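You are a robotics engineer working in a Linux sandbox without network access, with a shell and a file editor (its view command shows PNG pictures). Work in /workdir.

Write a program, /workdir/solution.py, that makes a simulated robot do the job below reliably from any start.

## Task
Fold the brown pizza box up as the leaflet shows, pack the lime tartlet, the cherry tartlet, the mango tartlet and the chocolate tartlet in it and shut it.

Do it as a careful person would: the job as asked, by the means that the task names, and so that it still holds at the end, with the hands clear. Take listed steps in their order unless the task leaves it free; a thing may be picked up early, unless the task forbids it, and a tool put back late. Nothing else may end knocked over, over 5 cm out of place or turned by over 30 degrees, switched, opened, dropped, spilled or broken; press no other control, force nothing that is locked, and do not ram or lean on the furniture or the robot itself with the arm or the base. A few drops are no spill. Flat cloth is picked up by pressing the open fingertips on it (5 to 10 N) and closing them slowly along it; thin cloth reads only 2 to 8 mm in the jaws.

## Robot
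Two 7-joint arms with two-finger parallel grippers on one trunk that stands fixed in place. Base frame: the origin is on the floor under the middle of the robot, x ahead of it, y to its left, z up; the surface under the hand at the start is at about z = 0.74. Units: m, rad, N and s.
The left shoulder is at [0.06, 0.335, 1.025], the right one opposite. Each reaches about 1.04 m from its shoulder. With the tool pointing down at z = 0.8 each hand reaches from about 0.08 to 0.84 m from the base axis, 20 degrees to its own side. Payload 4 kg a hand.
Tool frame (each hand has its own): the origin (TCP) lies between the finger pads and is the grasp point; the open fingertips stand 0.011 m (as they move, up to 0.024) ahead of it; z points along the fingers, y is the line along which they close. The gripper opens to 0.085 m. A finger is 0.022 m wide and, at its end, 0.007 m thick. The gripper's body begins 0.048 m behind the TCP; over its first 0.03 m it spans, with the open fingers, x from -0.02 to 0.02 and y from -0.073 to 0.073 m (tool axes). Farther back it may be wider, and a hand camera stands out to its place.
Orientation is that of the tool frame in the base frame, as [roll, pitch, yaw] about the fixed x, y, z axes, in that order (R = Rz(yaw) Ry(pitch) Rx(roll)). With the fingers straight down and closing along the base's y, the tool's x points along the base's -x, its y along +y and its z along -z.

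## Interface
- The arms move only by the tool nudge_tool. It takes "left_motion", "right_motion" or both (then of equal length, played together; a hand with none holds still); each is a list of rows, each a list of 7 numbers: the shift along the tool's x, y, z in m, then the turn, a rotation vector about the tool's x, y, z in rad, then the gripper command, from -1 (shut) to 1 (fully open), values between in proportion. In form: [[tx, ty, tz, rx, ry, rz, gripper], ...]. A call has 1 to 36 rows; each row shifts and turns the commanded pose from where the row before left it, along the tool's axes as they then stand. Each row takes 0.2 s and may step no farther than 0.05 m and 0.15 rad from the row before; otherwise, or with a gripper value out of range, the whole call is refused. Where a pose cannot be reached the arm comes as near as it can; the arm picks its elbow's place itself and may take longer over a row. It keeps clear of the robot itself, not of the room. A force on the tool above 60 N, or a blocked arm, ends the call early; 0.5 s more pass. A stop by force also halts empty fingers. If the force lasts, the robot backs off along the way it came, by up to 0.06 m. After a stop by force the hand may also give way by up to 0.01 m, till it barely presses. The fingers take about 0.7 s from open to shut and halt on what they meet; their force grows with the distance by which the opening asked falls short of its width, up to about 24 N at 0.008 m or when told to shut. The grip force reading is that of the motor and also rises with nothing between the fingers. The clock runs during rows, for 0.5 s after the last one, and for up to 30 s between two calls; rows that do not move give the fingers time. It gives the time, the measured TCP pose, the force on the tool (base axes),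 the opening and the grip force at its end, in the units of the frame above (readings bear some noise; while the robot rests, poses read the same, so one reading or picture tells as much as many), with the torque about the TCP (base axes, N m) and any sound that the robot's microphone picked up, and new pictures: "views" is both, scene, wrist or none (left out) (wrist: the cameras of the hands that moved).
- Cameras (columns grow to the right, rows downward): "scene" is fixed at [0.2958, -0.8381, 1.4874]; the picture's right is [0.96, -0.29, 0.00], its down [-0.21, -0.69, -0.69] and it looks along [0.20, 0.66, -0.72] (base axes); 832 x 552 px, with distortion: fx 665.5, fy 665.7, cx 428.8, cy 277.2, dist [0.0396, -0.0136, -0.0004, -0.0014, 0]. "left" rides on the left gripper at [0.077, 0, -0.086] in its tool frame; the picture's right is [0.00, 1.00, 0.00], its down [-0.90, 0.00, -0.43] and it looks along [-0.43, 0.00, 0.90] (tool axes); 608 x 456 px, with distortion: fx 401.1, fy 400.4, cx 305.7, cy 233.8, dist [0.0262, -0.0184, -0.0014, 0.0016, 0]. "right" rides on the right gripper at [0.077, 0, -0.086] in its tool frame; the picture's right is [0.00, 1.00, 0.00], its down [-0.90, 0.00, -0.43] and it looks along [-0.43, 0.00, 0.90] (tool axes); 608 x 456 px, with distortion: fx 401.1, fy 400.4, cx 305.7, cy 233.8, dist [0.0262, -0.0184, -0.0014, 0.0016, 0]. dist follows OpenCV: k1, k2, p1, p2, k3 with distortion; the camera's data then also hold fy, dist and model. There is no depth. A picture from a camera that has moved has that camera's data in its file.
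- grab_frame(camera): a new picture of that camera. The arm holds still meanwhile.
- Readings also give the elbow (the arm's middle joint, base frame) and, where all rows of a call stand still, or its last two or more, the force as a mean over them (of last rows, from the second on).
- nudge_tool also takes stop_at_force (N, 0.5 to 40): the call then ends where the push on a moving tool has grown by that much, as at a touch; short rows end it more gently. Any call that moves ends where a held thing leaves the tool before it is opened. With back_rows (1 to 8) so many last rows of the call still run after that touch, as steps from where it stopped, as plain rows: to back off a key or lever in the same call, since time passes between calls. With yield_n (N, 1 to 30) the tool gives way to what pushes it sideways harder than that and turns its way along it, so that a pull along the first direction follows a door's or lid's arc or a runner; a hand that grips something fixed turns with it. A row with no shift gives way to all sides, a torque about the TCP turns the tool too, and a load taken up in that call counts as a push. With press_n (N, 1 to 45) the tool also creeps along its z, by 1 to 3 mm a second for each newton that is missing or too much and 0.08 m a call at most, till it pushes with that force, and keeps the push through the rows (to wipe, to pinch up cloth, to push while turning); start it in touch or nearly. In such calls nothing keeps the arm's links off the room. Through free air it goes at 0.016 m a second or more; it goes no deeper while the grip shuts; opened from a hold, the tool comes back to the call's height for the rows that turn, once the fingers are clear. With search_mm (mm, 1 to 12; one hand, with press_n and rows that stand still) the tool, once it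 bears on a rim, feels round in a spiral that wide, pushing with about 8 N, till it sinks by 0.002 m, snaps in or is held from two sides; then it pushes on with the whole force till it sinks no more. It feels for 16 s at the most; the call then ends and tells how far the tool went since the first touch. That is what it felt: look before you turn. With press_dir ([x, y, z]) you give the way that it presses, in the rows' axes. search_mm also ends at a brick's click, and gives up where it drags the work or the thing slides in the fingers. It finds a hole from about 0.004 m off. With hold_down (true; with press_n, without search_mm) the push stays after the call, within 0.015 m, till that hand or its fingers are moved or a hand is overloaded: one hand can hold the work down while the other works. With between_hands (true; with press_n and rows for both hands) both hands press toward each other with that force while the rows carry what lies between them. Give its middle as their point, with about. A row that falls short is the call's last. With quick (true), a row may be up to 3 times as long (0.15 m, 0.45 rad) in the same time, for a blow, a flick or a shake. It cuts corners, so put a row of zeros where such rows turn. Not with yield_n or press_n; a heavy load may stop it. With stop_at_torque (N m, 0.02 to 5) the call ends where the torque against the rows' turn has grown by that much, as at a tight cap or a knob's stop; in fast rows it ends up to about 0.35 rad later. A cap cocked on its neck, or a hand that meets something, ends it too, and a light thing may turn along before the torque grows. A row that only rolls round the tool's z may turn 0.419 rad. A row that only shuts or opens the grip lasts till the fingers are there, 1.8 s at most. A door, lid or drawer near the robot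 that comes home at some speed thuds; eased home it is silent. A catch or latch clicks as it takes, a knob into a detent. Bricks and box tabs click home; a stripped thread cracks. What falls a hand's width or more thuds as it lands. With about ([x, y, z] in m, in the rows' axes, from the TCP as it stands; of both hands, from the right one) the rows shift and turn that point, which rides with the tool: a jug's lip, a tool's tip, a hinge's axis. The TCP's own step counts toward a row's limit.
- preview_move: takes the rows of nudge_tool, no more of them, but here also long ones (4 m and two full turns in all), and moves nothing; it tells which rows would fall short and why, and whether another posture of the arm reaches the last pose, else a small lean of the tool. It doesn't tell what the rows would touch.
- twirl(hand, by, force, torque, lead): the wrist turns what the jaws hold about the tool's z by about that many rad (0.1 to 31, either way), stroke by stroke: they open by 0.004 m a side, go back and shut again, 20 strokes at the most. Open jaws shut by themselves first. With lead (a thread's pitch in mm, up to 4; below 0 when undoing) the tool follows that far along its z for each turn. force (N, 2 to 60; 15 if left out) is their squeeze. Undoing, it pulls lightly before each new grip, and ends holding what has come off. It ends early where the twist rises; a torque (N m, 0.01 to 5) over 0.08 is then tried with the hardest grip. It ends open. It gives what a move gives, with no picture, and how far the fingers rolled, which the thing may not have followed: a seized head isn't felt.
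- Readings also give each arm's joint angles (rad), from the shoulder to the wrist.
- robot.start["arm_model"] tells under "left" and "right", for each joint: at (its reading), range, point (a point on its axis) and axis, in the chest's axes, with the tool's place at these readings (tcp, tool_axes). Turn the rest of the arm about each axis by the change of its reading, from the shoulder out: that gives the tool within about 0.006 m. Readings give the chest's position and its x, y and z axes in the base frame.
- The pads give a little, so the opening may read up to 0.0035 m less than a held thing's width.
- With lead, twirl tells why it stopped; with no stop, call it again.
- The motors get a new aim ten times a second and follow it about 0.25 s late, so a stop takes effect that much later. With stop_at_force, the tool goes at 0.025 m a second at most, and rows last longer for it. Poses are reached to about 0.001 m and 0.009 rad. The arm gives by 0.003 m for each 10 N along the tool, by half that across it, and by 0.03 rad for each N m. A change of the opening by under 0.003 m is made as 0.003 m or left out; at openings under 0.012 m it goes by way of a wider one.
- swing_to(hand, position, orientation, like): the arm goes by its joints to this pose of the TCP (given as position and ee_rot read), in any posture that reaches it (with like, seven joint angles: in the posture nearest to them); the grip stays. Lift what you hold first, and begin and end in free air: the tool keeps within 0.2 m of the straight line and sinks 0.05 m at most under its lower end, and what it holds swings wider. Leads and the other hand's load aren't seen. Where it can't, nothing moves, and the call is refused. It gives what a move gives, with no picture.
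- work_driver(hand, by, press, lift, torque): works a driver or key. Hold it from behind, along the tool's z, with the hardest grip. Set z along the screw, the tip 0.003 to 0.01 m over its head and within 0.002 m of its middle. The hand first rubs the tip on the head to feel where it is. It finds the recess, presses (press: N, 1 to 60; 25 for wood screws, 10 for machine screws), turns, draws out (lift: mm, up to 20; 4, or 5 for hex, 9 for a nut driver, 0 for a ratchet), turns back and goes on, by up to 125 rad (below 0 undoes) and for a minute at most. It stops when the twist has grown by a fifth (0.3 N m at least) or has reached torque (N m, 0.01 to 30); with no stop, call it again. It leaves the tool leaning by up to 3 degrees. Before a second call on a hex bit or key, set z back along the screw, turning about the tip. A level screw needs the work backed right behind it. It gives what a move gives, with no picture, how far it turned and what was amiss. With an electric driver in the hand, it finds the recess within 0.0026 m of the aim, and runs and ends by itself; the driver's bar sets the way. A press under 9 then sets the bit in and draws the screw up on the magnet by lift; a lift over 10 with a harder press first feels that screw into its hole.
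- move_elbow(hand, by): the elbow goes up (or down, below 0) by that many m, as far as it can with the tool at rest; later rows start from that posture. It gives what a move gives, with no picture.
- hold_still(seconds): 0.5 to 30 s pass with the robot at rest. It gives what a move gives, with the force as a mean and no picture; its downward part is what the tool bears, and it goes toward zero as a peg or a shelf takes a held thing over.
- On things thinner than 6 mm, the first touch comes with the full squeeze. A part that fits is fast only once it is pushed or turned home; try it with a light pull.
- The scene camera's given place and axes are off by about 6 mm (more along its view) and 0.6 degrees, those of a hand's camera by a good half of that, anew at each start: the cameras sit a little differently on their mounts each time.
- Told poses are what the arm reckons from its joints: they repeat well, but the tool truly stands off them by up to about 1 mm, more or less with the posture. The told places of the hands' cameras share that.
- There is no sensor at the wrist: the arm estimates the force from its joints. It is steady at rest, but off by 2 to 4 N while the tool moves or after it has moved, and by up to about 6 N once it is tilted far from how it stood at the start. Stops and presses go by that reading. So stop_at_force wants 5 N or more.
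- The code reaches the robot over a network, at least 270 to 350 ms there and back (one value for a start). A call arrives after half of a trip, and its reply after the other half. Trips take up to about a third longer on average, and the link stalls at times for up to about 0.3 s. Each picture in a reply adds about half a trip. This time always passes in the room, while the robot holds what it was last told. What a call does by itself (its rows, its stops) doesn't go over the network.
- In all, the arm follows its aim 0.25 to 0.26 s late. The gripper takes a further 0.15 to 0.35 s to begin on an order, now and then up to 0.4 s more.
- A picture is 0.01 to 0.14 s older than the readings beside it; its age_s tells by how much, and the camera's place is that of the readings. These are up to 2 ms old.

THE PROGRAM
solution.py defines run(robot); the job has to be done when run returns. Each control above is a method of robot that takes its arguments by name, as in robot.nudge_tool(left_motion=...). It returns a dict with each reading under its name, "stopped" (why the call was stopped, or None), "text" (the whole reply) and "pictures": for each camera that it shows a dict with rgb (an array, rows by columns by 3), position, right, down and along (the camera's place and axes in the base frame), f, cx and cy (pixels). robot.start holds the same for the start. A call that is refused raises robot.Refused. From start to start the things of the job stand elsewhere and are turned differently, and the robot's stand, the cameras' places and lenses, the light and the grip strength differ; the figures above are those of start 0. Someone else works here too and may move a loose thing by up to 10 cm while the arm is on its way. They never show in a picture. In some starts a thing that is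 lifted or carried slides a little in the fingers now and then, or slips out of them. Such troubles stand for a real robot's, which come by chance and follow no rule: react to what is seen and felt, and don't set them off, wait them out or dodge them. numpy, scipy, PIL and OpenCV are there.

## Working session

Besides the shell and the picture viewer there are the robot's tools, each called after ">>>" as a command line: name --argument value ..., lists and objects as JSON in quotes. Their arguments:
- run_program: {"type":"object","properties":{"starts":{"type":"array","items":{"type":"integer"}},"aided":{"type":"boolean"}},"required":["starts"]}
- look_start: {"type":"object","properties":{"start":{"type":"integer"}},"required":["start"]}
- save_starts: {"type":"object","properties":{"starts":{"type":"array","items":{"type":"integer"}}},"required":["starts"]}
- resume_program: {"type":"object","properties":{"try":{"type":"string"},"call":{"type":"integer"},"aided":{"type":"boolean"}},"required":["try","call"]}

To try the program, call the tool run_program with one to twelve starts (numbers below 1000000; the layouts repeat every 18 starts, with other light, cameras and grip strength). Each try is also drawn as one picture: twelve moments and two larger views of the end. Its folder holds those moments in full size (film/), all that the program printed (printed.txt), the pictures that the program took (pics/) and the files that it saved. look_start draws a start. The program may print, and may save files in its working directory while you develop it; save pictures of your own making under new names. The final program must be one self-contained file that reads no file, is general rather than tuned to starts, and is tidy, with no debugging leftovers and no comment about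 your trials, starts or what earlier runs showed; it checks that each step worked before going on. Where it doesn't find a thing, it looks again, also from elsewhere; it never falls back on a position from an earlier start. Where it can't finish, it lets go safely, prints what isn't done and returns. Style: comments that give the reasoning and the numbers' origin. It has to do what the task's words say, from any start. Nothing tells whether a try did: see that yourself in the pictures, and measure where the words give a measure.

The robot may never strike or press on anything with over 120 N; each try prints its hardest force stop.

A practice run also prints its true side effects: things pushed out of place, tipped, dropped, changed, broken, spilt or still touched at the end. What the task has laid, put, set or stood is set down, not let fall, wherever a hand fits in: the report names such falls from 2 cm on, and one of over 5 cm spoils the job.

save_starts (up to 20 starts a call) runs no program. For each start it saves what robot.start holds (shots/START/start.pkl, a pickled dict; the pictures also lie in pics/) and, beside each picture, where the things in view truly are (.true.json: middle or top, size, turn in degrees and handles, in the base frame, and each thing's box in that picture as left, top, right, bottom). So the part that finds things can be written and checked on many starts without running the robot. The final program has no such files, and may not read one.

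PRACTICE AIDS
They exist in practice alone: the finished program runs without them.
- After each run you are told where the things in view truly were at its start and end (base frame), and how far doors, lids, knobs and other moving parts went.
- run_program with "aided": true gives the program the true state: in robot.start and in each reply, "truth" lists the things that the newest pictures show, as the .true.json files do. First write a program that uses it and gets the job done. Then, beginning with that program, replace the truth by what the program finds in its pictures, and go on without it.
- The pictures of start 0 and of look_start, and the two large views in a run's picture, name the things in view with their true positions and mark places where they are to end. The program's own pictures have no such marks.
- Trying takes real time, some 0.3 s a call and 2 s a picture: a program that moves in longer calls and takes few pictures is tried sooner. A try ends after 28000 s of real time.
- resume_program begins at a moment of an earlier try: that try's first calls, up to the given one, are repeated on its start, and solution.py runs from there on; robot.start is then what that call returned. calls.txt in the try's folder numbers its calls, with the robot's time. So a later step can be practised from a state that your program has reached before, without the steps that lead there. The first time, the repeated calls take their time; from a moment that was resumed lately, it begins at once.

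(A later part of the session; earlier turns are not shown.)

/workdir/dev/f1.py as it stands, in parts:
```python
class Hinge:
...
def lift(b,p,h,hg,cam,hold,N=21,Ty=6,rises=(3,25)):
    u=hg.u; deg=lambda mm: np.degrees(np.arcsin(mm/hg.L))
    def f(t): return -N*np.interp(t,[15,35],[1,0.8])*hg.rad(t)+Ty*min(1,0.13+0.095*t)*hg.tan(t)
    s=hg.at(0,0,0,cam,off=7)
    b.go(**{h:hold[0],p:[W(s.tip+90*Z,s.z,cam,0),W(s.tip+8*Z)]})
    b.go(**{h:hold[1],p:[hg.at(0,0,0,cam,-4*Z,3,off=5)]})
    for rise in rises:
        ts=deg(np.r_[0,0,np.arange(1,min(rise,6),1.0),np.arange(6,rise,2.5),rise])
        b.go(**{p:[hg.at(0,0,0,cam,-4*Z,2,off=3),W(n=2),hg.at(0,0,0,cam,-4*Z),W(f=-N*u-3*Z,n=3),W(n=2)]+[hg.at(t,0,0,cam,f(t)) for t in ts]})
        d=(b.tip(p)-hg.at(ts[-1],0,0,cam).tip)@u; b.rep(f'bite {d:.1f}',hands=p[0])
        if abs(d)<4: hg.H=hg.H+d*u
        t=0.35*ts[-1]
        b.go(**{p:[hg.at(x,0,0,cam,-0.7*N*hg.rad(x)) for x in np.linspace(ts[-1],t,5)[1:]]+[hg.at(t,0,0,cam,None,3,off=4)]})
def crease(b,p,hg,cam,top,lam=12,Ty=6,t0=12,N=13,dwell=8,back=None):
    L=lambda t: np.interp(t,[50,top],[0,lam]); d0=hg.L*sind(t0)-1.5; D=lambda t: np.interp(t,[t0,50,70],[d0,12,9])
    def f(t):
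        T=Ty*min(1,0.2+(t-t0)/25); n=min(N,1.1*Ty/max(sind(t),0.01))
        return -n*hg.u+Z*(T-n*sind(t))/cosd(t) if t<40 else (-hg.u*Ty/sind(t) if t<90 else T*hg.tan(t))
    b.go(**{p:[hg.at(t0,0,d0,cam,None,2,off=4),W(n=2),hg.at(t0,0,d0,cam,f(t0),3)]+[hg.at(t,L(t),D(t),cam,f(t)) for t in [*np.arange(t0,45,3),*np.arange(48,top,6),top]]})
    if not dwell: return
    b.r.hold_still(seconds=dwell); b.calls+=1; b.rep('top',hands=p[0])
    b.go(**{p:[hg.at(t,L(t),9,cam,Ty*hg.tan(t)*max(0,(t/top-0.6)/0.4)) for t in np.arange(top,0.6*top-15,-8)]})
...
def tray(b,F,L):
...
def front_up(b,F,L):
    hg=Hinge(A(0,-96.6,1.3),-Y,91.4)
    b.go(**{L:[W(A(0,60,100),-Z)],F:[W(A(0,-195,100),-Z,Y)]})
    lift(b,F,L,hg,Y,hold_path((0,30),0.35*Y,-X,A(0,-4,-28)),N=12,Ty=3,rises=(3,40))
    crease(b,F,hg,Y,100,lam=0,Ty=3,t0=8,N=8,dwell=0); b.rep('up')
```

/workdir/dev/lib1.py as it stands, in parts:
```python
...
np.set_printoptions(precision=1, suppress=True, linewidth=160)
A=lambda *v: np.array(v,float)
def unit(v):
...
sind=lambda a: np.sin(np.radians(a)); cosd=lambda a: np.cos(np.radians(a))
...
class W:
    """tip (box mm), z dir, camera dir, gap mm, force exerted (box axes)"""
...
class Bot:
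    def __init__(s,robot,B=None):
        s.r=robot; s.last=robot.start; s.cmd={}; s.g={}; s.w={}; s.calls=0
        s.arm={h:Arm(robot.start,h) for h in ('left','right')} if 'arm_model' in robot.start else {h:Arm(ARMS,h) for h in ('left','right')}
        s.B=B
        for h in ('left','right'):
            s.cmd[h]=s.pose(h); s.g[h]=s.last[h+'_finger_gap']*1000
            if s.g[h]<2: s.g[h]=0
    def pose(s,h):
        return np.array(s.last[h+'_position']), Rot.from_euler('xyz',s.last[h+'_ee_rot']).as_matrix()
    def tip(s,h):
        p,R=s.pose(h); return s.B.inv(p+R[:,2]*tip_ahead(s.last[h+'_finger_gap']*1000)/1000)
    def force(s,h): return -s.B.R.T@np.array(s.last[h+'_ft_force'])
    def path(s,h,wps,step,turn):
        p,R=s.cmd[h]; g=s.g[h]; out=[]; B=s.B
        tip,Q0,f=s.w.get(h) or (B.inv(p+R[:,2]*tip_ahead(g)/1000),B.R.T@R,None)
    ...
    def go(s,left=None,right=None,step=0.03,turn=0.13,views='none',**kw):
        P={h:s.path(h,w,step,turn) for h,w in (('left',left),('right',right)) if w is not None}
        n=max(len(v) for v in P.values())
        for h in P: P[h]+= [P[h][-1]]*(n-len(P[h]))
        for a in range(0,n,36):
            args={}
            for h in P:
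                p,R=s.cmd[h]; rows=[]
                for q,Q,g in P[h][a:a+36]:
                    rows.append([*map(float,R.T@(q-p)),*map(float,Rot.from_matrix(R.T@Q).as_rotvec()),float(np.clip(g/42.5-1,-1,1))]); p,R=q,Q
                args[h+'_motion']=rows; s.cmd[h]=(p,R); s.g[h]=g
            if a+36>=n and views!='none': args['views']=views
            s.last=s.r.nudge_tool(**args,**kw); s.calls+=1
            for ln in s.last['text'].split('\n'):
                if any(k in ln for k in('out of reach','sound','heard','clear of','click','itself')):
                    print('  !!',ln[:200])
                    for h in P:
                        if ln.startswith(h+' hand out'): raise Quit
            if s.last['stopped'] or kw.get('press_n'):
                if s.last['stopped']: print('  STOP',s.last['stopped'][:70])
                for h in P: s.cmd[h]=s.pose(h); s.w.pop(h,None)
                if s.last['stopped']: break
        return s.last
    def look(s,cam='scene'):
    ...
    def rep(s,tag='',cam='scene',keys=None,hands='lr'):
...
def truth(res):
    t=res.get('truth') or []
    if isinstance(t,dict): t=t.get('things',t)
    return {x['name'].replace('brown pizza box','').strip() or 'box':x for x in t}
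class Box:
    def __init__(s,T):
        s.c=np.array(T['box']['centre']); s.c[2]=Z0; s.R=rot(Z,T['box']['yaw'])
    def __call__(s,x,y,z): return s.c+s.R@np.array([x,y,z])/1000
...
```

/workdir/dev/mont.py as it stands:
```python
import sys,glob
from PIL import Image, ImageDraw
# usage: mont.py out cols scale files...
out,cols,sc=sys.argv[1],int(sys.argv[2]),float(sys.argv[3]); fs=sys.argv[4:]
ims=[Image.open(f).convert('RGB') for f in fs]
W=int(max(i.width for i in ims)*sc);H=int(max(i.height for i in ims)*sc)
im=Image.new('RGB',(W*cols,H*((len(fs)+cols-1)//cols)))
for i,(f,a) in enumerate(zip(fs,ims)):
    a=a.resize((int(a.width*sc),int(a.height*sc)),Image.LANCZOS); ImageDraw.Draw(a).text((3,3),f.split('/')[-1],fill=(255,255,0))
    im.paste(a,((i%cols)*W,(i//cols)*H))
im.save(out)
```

```bash
cd /workdir
head -3 runs/029_start1/calls.txt; tail -2 runs/030_start1/calls.txt
python3 - <<'E'
s=open('/workdir/dev/lib1.py').read()
s=s.replace("""            if s.g[h]<2: s.g[h]=0
""","""            if s.g[h]<2: s.g[h]=0
        if STATE:
            s.calls=STATE['call']; s.g=STATE['g']; s.B=Box({'box':STATE['box']})
            s.cmd={h:(np.array(p),np.array(R)) for h,(p,R) in STATE['cmd'].items()}
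    def save(s):
        open('state.jsonl','a').write(json.dumps({'t':s.last['time_s'],'g':{h:float(v) for h,v in s.g.items()},'box':s.B.T,'cmd':{h:[p.tolist(),R.tolist()] for h,(p,R) in s.cmd.items()},'q':{h:list(s.last[h+'_joint angles']) for h in s.cmd}})+'\\n')
""")
s=s.replace("""                if s.last['stopped']: break
""","""            s.save()
            if s.last['stopped']: break
""")
s=s.replace("s.c=np.array(T['box']['centre']);","s.T={k:T['box'][k] for k in('centre','yaw')}; s.c=np.array(T['box']['centre']);")
s=s.replace("A=lambda","STATE=None\nA=lambda",1)
open('/workdir/dev/lib1.py','w').write(s)
E
cat > dev/b.sh <<'E'
#!/bin/bash
cd /workdir; cat dev/lib1.py dev/arms.py dev/f1.py dev/$1.py > solution.py
if [ -n "$2" ]; then python3 - $2 $3 >> solution.py <<'P'
import sys,json
d='runs/'+sys.argv[1]; t=[float(l.split()[1]) for l in open(d+'/calls.txt') if l.split()[0]==sys.argv[2]][0]
s=[x for x in map(json.loads,open(d+'/state.jsonl')) if x['t']<=t+0.3][-1]; s['call']=int(sys.argv[2]); print('STATE='+repr(s))
P
fi
E
chmod +x dev/b.sh
cat >> dev/f1.py <<'E'
def front_release(b,F):
    hg=Hinge(A(0,-96.6,1.3),-Y,91.4)
    w=[hg.at(t,0,9,Y) for t in range(92,35,-8)]
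    b.go(**{F:w+[W(w[-1].tip+A(0,-20,50)),W(x=-X,gap=46)]}); b.rep('rest')
def front_over(b,F,x=0):
    def pads(yp,yt,z,f=None,n=None): return W(A(x,(yp+yt)/2,z),-Z,-X,yp-yt,f,n)
    def at(al,r=33,n=None):
        a2=min(0.7*al,95,90+(180-al)/3); c=A(-96.6,44.2)+6.9*A(sind(a2),cosd(a2))+r*A(sind(al),cosd(al))+1.3*A(-cosd(al),sind(al))
        yp=c[0]-np.interp(al,[60,90,100],[9,4,0]); yt=min(-98.2,yp-46) if al<=100 else -98.2
        return pads(yp,yt,c[1],n=n)
    b.go(**{F:[pads(-175,-221,110),pads(-175,-221,62),pads(-140,-186,68),pads(-115,-161,76)]+[at(a,n=2) for a in (10,20,30,40,50,60)]}); b.rep('60')
    for als in ((70,80,90),(100,110,120),(130,140,150),(160,170),(175,180)):
        b.go(**{F:[at(a,n=3) for a in als]},views='wrist'); b.rep(f'{als[-1]} gap {b.last[F+"_finger_gap"]}',hands=F[0])
    b.go(**{F:[W(gap=3,n=6)]},views='wrist'); b.rep(f'pinch gap {b.last[F+"_finger_gap"]}',hands=F[0])
    b.go(**{F:[W(gap=30,n=6)]},views='wrist'); b.rep('open',hands=F[0])
E
cat > dev/e12.py <<'E'
def main(robot):
    b=Bot(robot,Box(truth(robot.start))); tray(b,'right','left'); front_up(b,'right','left'); front_release(b,'right'); front_over(b,'right')
E
sed -i "s/; b.rep(f'bite {d:.1f}',hands=p\[0\])//; s/; b.rep('top',hands=p\[0\])//" dev/f1.py; dev/b.sh e12
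```

```text
1 3.8 s nudge_tool
2 5.6 s nudge_tool
3 8.4 s nudge_tool
58 188.5 s nudge_tool
59 188.8 s grab_frame
```

>>> run_program --starts '[1]' --aided true

```text
start 1: the program ran to its end; ended at 218 s after 69 calls; force stops 0; side effects: pie box is still touched; pie box front is still touched; pie box inner is still touched; picture: runs/031_start1/film.png
truly, at the start (base frame, m): brown pizza box middle [0.507, -0.097, 0.741], turned 6.0 degrees; lime tartlet middle [0.431, 0.328, 0.755], turned 153.0 degrees; brown pizza box inside top [0.507, -0.095, 0.743], turned 6.0 degrees; cherry tartlet middle [0.34, -0.35, 0.755], turned 63.0 degrees; mango tartlet middle [0.617, 0.35, 0.755], turned -73.0 degrees; chocolate tartlet middle [0.653, -0.421, 0.755], turned 80.0 degrees; brown pizza box front wall middle [0.52, -0.215, 0.741], turned to -0.0 degrees (shut 90.0, open 0.0); brown pizza box wall top middle [0.522, -0.239, 0.741], turned to 0.0 degrees (shut 90.0, open 0.0); brown pizza box inner wall middle [0.525, -0.264, 0.741], turned to 0.0 degrees (shut 90.0, open 0.0); brown pizza box left front ear middle [0.407, -0.228, 0.741], turned to -0.0 degrees (shut 90.0, open 0.0); brown pizza box right front ear middle [0.632, -0.205, 0.741], turned to -0.0 degrees (shut 90.0, open 0.0); brown pizza box left side middle [0.395, -0.109, 0.741], turned to 0.0 degrees (shut 90.0, open 0.0); brown pizza box right side middle [0.62, -0.085, 0.741], turned to 0.0 degrees (shut 90.0, open 0.0); brown pizza box lid middle [0.483, 0.133, 0.741], turned to 0.0 degrees (shut 90.0, open 0.0); brown pizza box left lid wing middle [0.38, 0.125, 0.741], turned to 0.0 degrees (shut 90.0, open 0.0); brown pizza box lid flap middle [0.472, 0.241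, 0.741], turned to 0.0 degrees (shut 90.0, open 0.0)
truly, at the end (base frame, m): brown pizza box middle [0.506, -0.096, 0.741], turned 6.0 degrees; lime tartlet middle [0.431, 0.328, 0.755], turned 153.0 degrees; brown pizza box inside top [0.505, -0.095, 0.743], turned 6.0 degrees; cherry tartlet middle [0.34, -0.35, 0.755], turned 63.0 degrees; mango tartlet middle [0.617, 0.35, 0.755], turned -73.0 degrees; chocolate tartlet middle [0.653, -0.421, 0.755], turned 80.0 degrees; brown pizza box wall top middle [0.516, -0.201, 0.785], turned to 69.6 degrees (shut 90.0, open 0.0); brown pizza box inner wall middle [0.514, -0.178, 0.793], turned to 19.3 degrees (shut 90.0, open 0.0); brown pizza box front wall middle [0.516, -0.198, 0.762], turned to 75.0 degrees (shut 90.0, open 0.0); brown pizza box right front ear middle [0.583, -0.184, 0.766], turned to 86.6 degrees (shut 90.0, open 0.0); brown pizza box left front ear middle [0.448, -0.198, 0.766], turned to 86.6 degrees (shut 90.0, open 0.0); brown pizza box back wall middle [0.493, 0.021, 0.741], turned to 0.2 degrees (shut 90.0, open 0.0); brown pizza box right back ear middle [0.566, 0.006, 0.766], turned to 83.9 degrees (shut 90.0, open 0.0); brown pizza box left back ear middle [0.426, -0.008, 0.766], turned to 83.0 degrees (shut 90.0, open 0.0); brown pizza box right side middle [0.599, -0.087, 0.763], turned to 82.2 degrees (shut 90.0, open 0.0); brown pizza box left side middle [0.412, -0.106, 0.763], turned to 82.2 degrees (shut 90.0, open 0.0)
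truly, parts that move: brown pizza box front wall turns from 90 (shut) to 0 (open) degrees: -0 at the start, -0.1 to 93.6 on the way, 75 at the end; brown pizza box wall top turns from 90 (shut) to 0 (open) degrees: 0 at the start, 0 to 69.6 on the way, 69.6 at the end; brown pizza box inner wall turns from 90 (shut) to 0 (open) degrees: 0 at the start, 0 to 19.4 on the way, 19.3 at the end; brown pizza box left front ear turns from 90 (shut) to 0 (open) degrees: -0 at the start, -0.1 to 140.5 on the way, 86.6 at the end; brown pizza box right front ear turns from 90 (shut) to 0 (open) degrees: -0 at the start, -1.9 to 145.8 on the way, 86.6 at the end; brown pizza box left side turns from 90 (shut) to 0 (open) degrees: 0 at the start, 0 to 134.1 on the way, 82.2 at the end; brown pizza box right side turns from 90 (shut) to 0 (open) degrees: 0 at the start, 0 to 135.3 on the way, 82.2 at the end; brown pizza box lid turns from 90 (shut) to 0 (open) degrees: 0 at the start, 0 to 0.3 on the way, 0 at the end
[10] side ls=79.2 box[0. 0.] 6.0
[23] side rs=79.9 ls=79.2 box[-1.   0.1] 6.0
[32] ears rfe=84.2 rs=76.3 lfe=81.5 box[-1.   0.1] 6.0
[41] ears rbe=84.0 rfe=84.2 lfe=81.5 rs=75.8 lbe=83.1 box[-1.   0.1] 6.0
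[50] up |l [-0.5 30.5  2.6] F[ -1.7  -2.6 -23.9] |r [ -0.8 -88.9  83.2] F[-0.3  2.7 -1.1] iw=7.4 wt=25.0 fw=87.5 rbe=83.9 lbe=83.1 rs=75.8 rfe=90.2 ls=76.5 lfe=90.0 box[-0.9  1.1] 6.0
[52] rest |l [-0.5 30.5  2.6] F[ -1.8  -2.6 -24.3] |r [  -0.5 -203.2   96. ] F[ 1.1 -0.2 -0.2] rbe=83.9 lbe=83.1 rs=75.8 ls=76.5 wt=13.5 fw=43.2 rfe=84.2 lfe=81.5 box[-1.9  1.2] 6.0
[54] 60 |l [-0.5 30.3  2.6] F[ -2.1  -2.3 -23.6] |r [ -0.  -96.9  70.2] F[ 0.5  2.2 -4.6] iw=12.9 wt=32.8 fw=92.5 rbe=83.9 rfe=99.4 lbe=83.1 lfe=99.5 rs=76.1 ls=76.2 box[-1.9  1.2] 6.0
[56] 90 gap 0.0476 |r [  0.4 -83.4  53. ] F[-0.1 -0.3 -7.7] iw=14.2 wt=49.7 fw=93.6 rfe=107.9 lfe=107.9 rbe=83.9 lbe=83.1 rs=77.8 ls=77.7 box[-1.9  1.2] 6.0
[58] 120 gap 0.0412 |r [  1.  -80.7  33.3] F[-0.9  4.5 -5.8] iw=11.0 wt=57.8 fw=92.6 rfe=106.6 lfe=106.6 rbe=83.9 lbe=83.1 rs=80.5 ls=80.5 box[-1.9  1.2] 6.0
[60] 150 gap 0.0364 |r [  1.3 -85.7  28.6] F[  4.1   4.4 -23.5] wt=57.9 iw=12.8 fw=89.0 rfe=100.1 lfe=100.2 rbe=83.9 lbe=83.1 rs=80.5 ls=80.4 box[-1.9  1.2] 6.0
[62] 170 gap 0.0376 |r [  1.6 -89.1  26. ] F[  3.9   1.3 -24.9] wt=62.5 iw=16.9 fw=83.5 rfe=94.2 lfe=94.3 rbe=83.9 lbe=83.1 rs=81.0 ls=80.9 box[-1.9  1.2] 6.0
[64] 180 gap 0.0376 |r [  1.6 -94.2  25. ] F[  3.    2.3 -22.7] wt=67.3 iw=19.4 fw=77.0 rfe=87.0 lfe=87.1 rbe=83.9 lbe=83.1 rs=82.0 ls=82.0 box[-0.9  1.1] 6.0
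[66] pinch gap 0.0376 |r [  1.7 -94.5  24.9] F[  2.8   3.3 -23.7] wt=67.8 iw=19.4 fw=76.6 rfe=86.9 lfe=86.9 rbe=83.9 lbe=83.1 rs=82.1 ls=82.1 box[-0.9  1.1] 6.0
[68] open |r [  1.7 -95.6  24.4] F[  4.3   3.7 -24.6] wt=69.6 iw=19.3 fw=75.0 rfe=86.6 lfe=86.6 rbe=83.9 lbe=83.0 rs=82.2 ls=82.2 box[-0.9  1.1] 6.0
```

```bash
cd /workdir; ls runs/031_start1/pics/*right.png; python3 dev/mont.py /tmp/m.png 2 0.9 $(ls runs/031_start1/pics/*right.png | sed -n 2,3p) runs/031_start1/film/{10,11}*
```

```text
runs/031_start1/pics/000_right.png
runs/031_start1/pics/075_right.png
runs/031_start1/pics/077_right.png
runs/031_start1/pics/079_right.png
runs/031_start1/pics/081_right.png
runs/031_start1/pics/083_right.png
runs/031_start1/pics/085_right.png
runs/031_start1/pics/087_right.png
```

View /tmp/m.png

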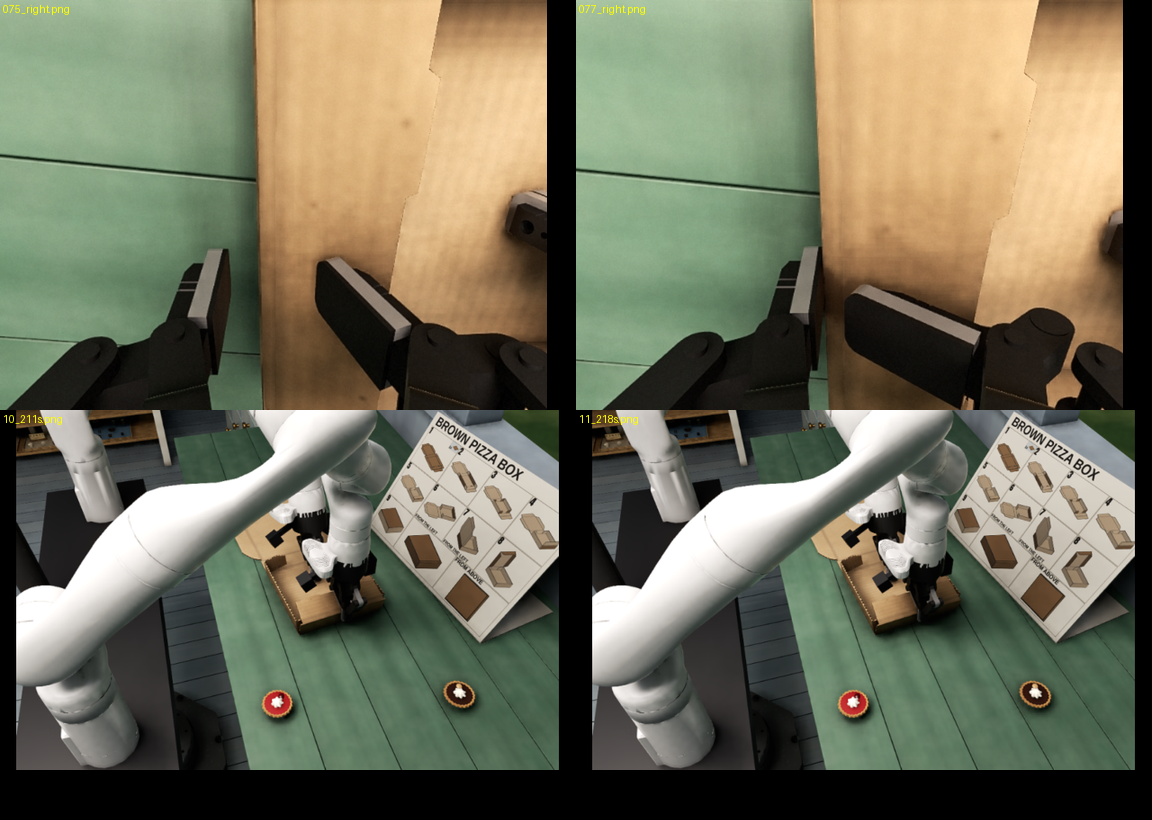

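```bash
cd /workdir
cat > dev/e14.py <<'E'
def main(robot):
    b=Bot(robot); F='right'; x=0
    def at(al,r=34,n=None,f=None):
        a2=min(0.8*al,95,90+(180-al)/3); c=A(-96.6,44.2)+6.9*A(sind(a2),cosd(a2))+r*A(sind(al),cosd(al))+1.3*A(-cosd(al),sind(al))
        return W(A(x,c[0]+np.interp(al,[20,60,80,100,150,180],[-11,-7,-6,6,7,10]),c[1]),-Z,-X,0,f,n)
    b.go(**{F:[W(gap=0,n=5),W(A(0,-180,62)),W(A(0,-140,68)),W(A(0,-115,76))]+[at(a) for a in (10,20,30,40,50,60)]}); b.rep('60')
    for als in ((70,80,90),(100,110,120),(130,140),(150,160),(170,180)):
        b.go(**{F:[at(a,n=2,f=6*A(0,cosd(a),-sind(a))) for a in als]},views='wrist'); b.rep(f'{als[-1]}',hands=F[0])
    b.go(**{F:[W(f=-15*Y,n=4)]},views='wrist'); b.rep(f'push',hands=F[0])
E
grep -n . runs/031_start1/calls.txt | sed -n 52,56p; dev/b.sh e14 031_start1 53
```

```text
52:52 189.9 s nudge_tool
53:53 190.3 s grab_frame
54:54 194.9 s nudge_tool
55:55 195.2 s grab_frame
56:56 198.0 s nudge_tool
```

>>> resume_program --try "031_start1" --call 53 --aided true

```text
start 1: the program ran to its end; ended at 210 s after 14 calls; force stops 0; side effects: pie box is still touched; pie box inner is still touched; picture: runs/032_start1/film.png
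truly, at the start (base frame, m): brown pizza box middle [0.507, -0.097, 0.741], turned 6.0 degrees; lime tartlet middle [0.431, 0.328, 0.755], turned 153.0 degrees; brown pizza box inside top [0.507, -0.095, 0.743], turned 6.0 degrees; cherry tartlet middle [0.34, -0.35, 0.755], turned 63.0 degrees; mango tartlet middle [0.617, 0.35, 0.755], turned -73.0 degrees; chocolate tartlet middle [0.653, -0.421, 0.755], turned 80.0 degrees; brown pizza box front wall middle [0.52, -0.215, 0.741], turned to -0.0 degrees (shut 90.0, open 0.0); brown pizza box wall top middle [0.522, -0.239, 0.741], turned to 0.0 degrees (shut 90.0, open 0.0); brown pizza box inner wall middle [0.525, -0.264, 0.741], turned to 0.0 degrees (shut 90.0, open 0.0); brown pizza box left front ear middle [0.407, -0.228, 0.741], turned to -0.0 degrees (shut 90.0, open 0.0); brown pizza box right front ear middle [0.632, -0.205, 0.741], turned to -0.0 degrees (shut 90.0, open 0.0); brown pizza box left side middle [0.395, -0.109, 0.741], turned to 0.0 degrees (shut 90.0, open 0.0); brown pizza box right side middle [0.62, -0.085, 0.741], turned to 0.0 degrees (shut 90.0, open 0.0); brown pizza box lid middle [0.483, 0.133, 0.741], turned to 0.0 degrees (shut 90.0, open 0.0); brown pizza box left lid wing middle [0.38, 0.125, 0.741], turned to 0.0 degrees (shut 90.0, open 0.0); brown pizza box lid flap middle [0.472, 0.241, 0.741], turned to 0.0 degrees (shut 90.0, open 0.0)
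truly, at the end (base frame, m): brown pizza box middle [0.506, -0.101, 0.741], turned 6.0 degrees; lime tartlet middle [0.431, 0.328, 0.755], turned 153.0 degrees; brown pizza box inside top [0.506, -0.1, 0.743], turned 6.0 degrees; cherry tartlet middle [0.34, -0.35, 0.755], turned 63.0 degrees; mango tartlet middle [0.617, 0.35, 0.755], turned -73.0 degrees; chocolate tartlet middle [0.653, -0.421, 0.755], turned 80.0 degrees; brown pizza box inner wall middle [0.516, -0.191, 0.766], turned to 114.1 degrees (shut 90.0, open 0.0); brown pizza box wall top middle [0.516, -0.194, 0.786], turned to 64.3 degrees (shut 90.0, open 0.0); brown pizza box front wall middle [0.516, -0.197, 0.763], turned to 90.1 degrees (shut 90.0, open 0.0); brown pizza box right front ear middle [0.581, -0.187, 0.764], turned to 89.6 degrees (shut 90.0, open 0.0); brown pizza box back wall middle [0.493, 0.016, 0.742], turned to 0.2 degrees (shut 90.0, open 0.0); brown pizza box right back ear middle [0.563, 0.001, 0.764], turned to 83.9 degrees (shut 90.0, open 0.0); brown pizza box left back ear middle [0.428, -0.013, 0.764], turned to 83.0 degrees (shut 90.0, open 0.0); brown pizza box right side middle [0.598, -0.091, 0.763], turned to 87.8 degrees (shut 90.0, open 0.0); brown pizza box left side middle [0.414, -0.111, 0.763], turned to 87.8 degrees (shut 90.0, open 0.0); brown pizza box lid middle [0.481, 0.129, 0.742], turned to -0.2 degrees (shut 90.0, open 0.0)
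truly, parts that move: brown pizza box front wall turns from 90 (shut) to 0 (open) degrees: -0 at the start, -0.1 to 93.4 on the way, 90.1 at the end; brown pizza box wall top turns from 90 (shut) to 0 (open) degrees: 0 at the start, 0 to 64.3 on the way, 64.3 at the end; brown pizza box inner wall turns from 90 (shut) to 0 (open) degrees: 0 at the start, 0 to 114.1 on the way, 114.1 at the end; brown pizza box left front ear turns from 90 (shut) to 0 (open) degrees: -0 at the start, -0.1 to 140.5 on the way, 89.4 at the end; brown pizza box right front ear turns from 90 (shut) to 0 (open) degrees: -0 at the start, -1.9 to 145.8 on the way, 89.6 at the end; brown pizza box left side turns from 90 (shut) to 0 (open) degrees: 0 at the start, 0 to 134.1 on the way, 87.8 at the end; brown pizza box right side turns from 90 (shut) to 0 (open) degrees: 0 at the start, 0 to 135.3 on the way, 87.8 at the end; brown pizza box lid turns from 90 (shut) to 0 (open) degrees: 0 at the start, -0.2 to 0.3 on the way, -0.2 at the end
[54] 60 |l [-0.4 30.2  2.4] F[ -2.2  -2.2 -23.5] |r [ -0.2 -70.1  70.7] F[ 0.7  2.5 -6.7] iw=14.5 wt=33.8 fw=92.5 rbe=83.9 lbe=83.1 rfe=99.8 lfe=99.8 rs=76.4 ls=76.4 box[-1.9  1.2] 6.0
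[56] 90 |r [ -0.4 -60.9  51.5] F[  2.6   7.9 -13.9] iw=30.5 wt=52.6 fw=93.3 rfe=111.1 lfe=111.1 rbe=83.9 lbe=83.1 rs=81.1 ls=81.1 box[-1.9  1.2] 6.0
[58] 120 |r [  0.5 -58.2  45.4] F[  7.6   7.9 -38.2] iw=57.1 wt=40.9 fw=92.4 rfe=108.8 lfe=108.8 rbe=83.9 lbe=83.1 rs=83.0 ls=83.0 box[-1.9  1.2] 6.0
[60] 140 |r [  0.4 -60.3  41.7] F[ 11.2   1.8 -47.7] iw=76.0 wt=32.0 fw=91.6 rfe=104.9 lfe=105.0 rbe=83.9 lbe=83.1 rs=84.6 ls=84.7 box[-0.9  1.1] 6.0
[62] 160 |r [ -2.4 -68.6  13.2] F[ 2.2 -5.7 -4.2] iw=102.2 wt=61.9 fw=88.7 rfe=89.4 rbe=83.9 lbe=83.1 rs=86.9 ls=86.9 box[-0.9  1.1] 6.0
[64] 180 |r [ -2.  -76.   11.1] F[ 1.6 -8.1 -1.2] iw=113.4 wt=64.3 fw=90.0 rfe=89.6 rbe=83.9 lbe=83.1 rs=87.8 ls=87.8 box[-1.1 -0.9] 6.0
[66] push |r [ -1.7 -79.8  11.5] F[  0.8 -13.9  -2. ] iw=114.1 wt=64.3 fw=90.1 rfe=89.6 rbe=83.9 lbe=83.0 rs=87.8 ls=87.8 box[-1.4 -3.9] 6.0
```

```bash
cd /workdir; tail -1 runs/032_start1/calls.txt; cat > dev/e15.py <<'E'
def main(robot):
    b=Bot(robot); F='right'; t=b.tip(F); K=['inner wall','wall top','front wall','left side','left front ear']
    for f in ((-14,-5),(-14,-10),(-14,-15)):
        b.go(**{F:[W(t,-Z,-X,0,A(0,*f),4)]},views='wrist'); b.rep(str(f),hands='r',keys=K)
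    t=b.tip(F)
    b.go(**{F:[W(t+A(0,3,0),n=3),W(t+A(0,15,3),n=4),W(t+A(0,35,15),n=4),W(t+A(0,45,70),n=4)]},views='wrist'); b.rep('off',hands='r',keys=K)
E
dev/b.sh e15 032_start1 14
```

```text
67 210.1 s grab_frameTraceback (most recent call last):
  File "<stdin>", line 3, in <module>
IndexError: list index out of range
```

>>> resume_program --try "032_start1" --call 14 --aided true

```text
start 1: the program crashed; ended at 50 s after 0 calls; force stops 0; side effects: none; picture: runs/033_start1/film.png
truly, at the start (base frame, m): brown pizza box middle [0.507, -0.097, 0.741], turned 6.0 degrees; lime tartlet middle [0.431, 0.328, 0.755], turned 153.0 degrees; brown pizza box inside top [0.507, -0.095, 0.743], turned 6.0 degrees; cherry tartlet middle [0.34, -0.35, 0.755], turned 63.0 degrees; mango tartlet middle [0.617, 0.35, 0.755], turned -73.0 degrees; chocolate tartlet middle [0.653, -0.421, 0.755], turned 80.0 degrees; brown pizza box front wall middle [0.52, -0.215, 0.741], turned to -0.0 degrees (shut 90.0, open 0.0); brown pizza box wall top middle [0.522, -0.239, 0.741], turned to 0.0 degrees (shut 90.0, open 0.0); brown pizza box inner wall middle [0.525, -0.264, 0.741], turned to 0.0 degrees (shut 90.0, open 0.0); brown pizza box left front ear middle [0.407, -0.228, 0.741], turned to -0.0 degrees (shut 90.0, open 0.0); brown pizza box right front ear middle [0.632, -0.205, 0.741], turned to -0.0 degrees (shut 90.0, open 0.0); brown pizza box left side middle [0.395, -0.109, 0.741], turned to 0.0 degrees (shut 90.0, open 0.0); brown pizza box right side middle [0.62, -0.085, 0.741], turned to 0.0 degrees (shut 90.0, open 0.0); brown pizza box lid middle [0.483, 0.133, 0.741], turned to 0.0 degrees (shut 90.0, open 0.0); brown pizza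 box left lid wing middle [0.38, 0.125, 0.741], turned to 0.0 degrees (shut 90.0, open 0.0); brown pizza box lid flap middle [0.472, 0.241, 0.741], turned to 0.0 degrees (shut 90.0, open 0.0)
truly, at the end (base frame, m): brown pizza box middle [0.507, -0.097, 0.741], turned 6.0 degrees; lime tartlet middle [0.431, 0.328, 0.755], turned 153.0 degrees; brown pizza box inside top [0.507, -0.095, 0.743], turned 6.0 degrees; cherry tartlet middle [0.34, -0.35, 0.755], turned 63.0 degrees; mango tartlet middle [0.617, 0.35, 0.755], turned -73.0 degrees; chocolate tartlet middle [0.653, -0.421, 0.755], turned 80.0 degrees; brown pizza box left side middle [0.412, -0.106, 0.763], turned to 79.2 degrees (shut 90.0, open 0.0); brown pizza box right side middle [0.62, -0.085, 0.742], turned to 0.1 degrees (shut 90.0, open 0.0); brown pizza box left back ear middle [0.4, 0.011, 0.762], turned to -0.2 degrees (shut 90.0, open 0.0); brown pizza box right back ear middle [0.607, 0.032, 0.742], turned to 0.1 degrees (shut 90.0, open 0.0); brown pizza box right front ear middle [0.632, -0.205, 0.742], turned to 0.0 degrees (shut 90.0, open 0.0); brown pizza box left front ear middle [0.424, -0.226, 0.763], turned to -0.1 degrees (shut 90.0, open 0.0); brown pizza box back wall middle [0.495, 0.021, 0.741], turned to 0.0 degrees (shut 90.0, open 0.0); brown pizza box front wall middle [0.519, -0.214, 0.742], turned to 0.0 degrees (shut 90.0, open 0.0); brown pizza box wall top middle [0.522, -0.239, 0.742], turned to -0.0 degrees (shut 90.0, open 0.0); box leaflet middle [0.819, -0.1, 0.873], turned -81.0 degrees
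truly, parts that move: brown pizza box front wall turns from 90 (shut) to 0 (open) degrees: -0 at the start, -0 to -0 on the way, 0 at the end; brown pizza box wall top turns from 90 (shut) to 0 (open) degrees: 0 at the start, 0 to 0 on the way, -0 at the end; brown pizza box inner wall turns from 90 (shut) to 0 (open) degrees: 0 at the start, 0 to 0 on the way, -0 at the end; brown pizza box left front ear turns from 90 (shut) to 0 (open) degrees: -0 at the start, -0.1 to -0 on the way, -0.1 at the end; brown pizza box right front ear turns from 90 (shut) to 0 (open) degrees: -0 at the start, -0 to -0 on the way, 0 at the end; brown pizza box left side turns from 90 (shut) to 0 (open) degrees: 0 at the start, 0 to 134.1 on the way, 79.2 at the end; brown pizza box right side turns from 90 (shut) to 0 (open) degrees: 0 at the start, 0 to 0.1 on the way, 0.1 at the end; brown pizza box lid turns from 90 (shut) to 0 (open) degrees: 0 at the start, 0 to 0 on the way, -0 at the end
Traceback (most recent call last):
  File "solution.py", line 116, in run
    try: main(robot)
         ~~~~^^^^^^^
  File "solution.py", line 201, in main
    b=Bot(robot); F='right'; t=b.tip(F); K=['inner wall','wall top','front wall','left side','left front ear']
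                               ~~~~~^^^
  File "solution.py", line 52, in tip
    p,R=s.pose(h); return s.B.inv(p+R[:,2]*tip_ahead(s.last[h+'_finger_gap']*1000)/1000)
                          ^^^^^^^
AttributeError: 'NoneType' object has no attribute 'inv'
```

```bash
cd /workdir; ls; ls dev; cat dev/b.sh
```

```text
dev
pics
runs
shots
solution.py
start0
arms.py
b.sh
cam.py
e1.py
e10.py
e11.py
e12.py
e13.py
e14.py
e15.py
e2.py
e3.py
e4.py
e5.py
e6.py
e7.py
e8.py
e9.py
f1.py
fitc.py
fitc2.py
kin.py
lay.py
lib0.py
lib1.py
mont.py
#!/bin/bash
cd /workdir; cat dev/lib1.py dev/arms.py dev/f1.py dev/$1.py > solution.py
if [ -n "$2" ]; then python3 - $2 $3 >> solution.py <<'P'
import sys,json
d='runs/'+sys.argv[1]; t=[float(l.split()[1]) for l in open(d+'/calls.txt') if l.split()[0]==sys.argv[2]][0]
s=[x for x in map(json.loads,open(d+'/state.jsonl')) if x['t']<=t+0.3][-1]; s['call']=int(sys.argv[2]); print('STATE='+repr(s))
P
fi
```

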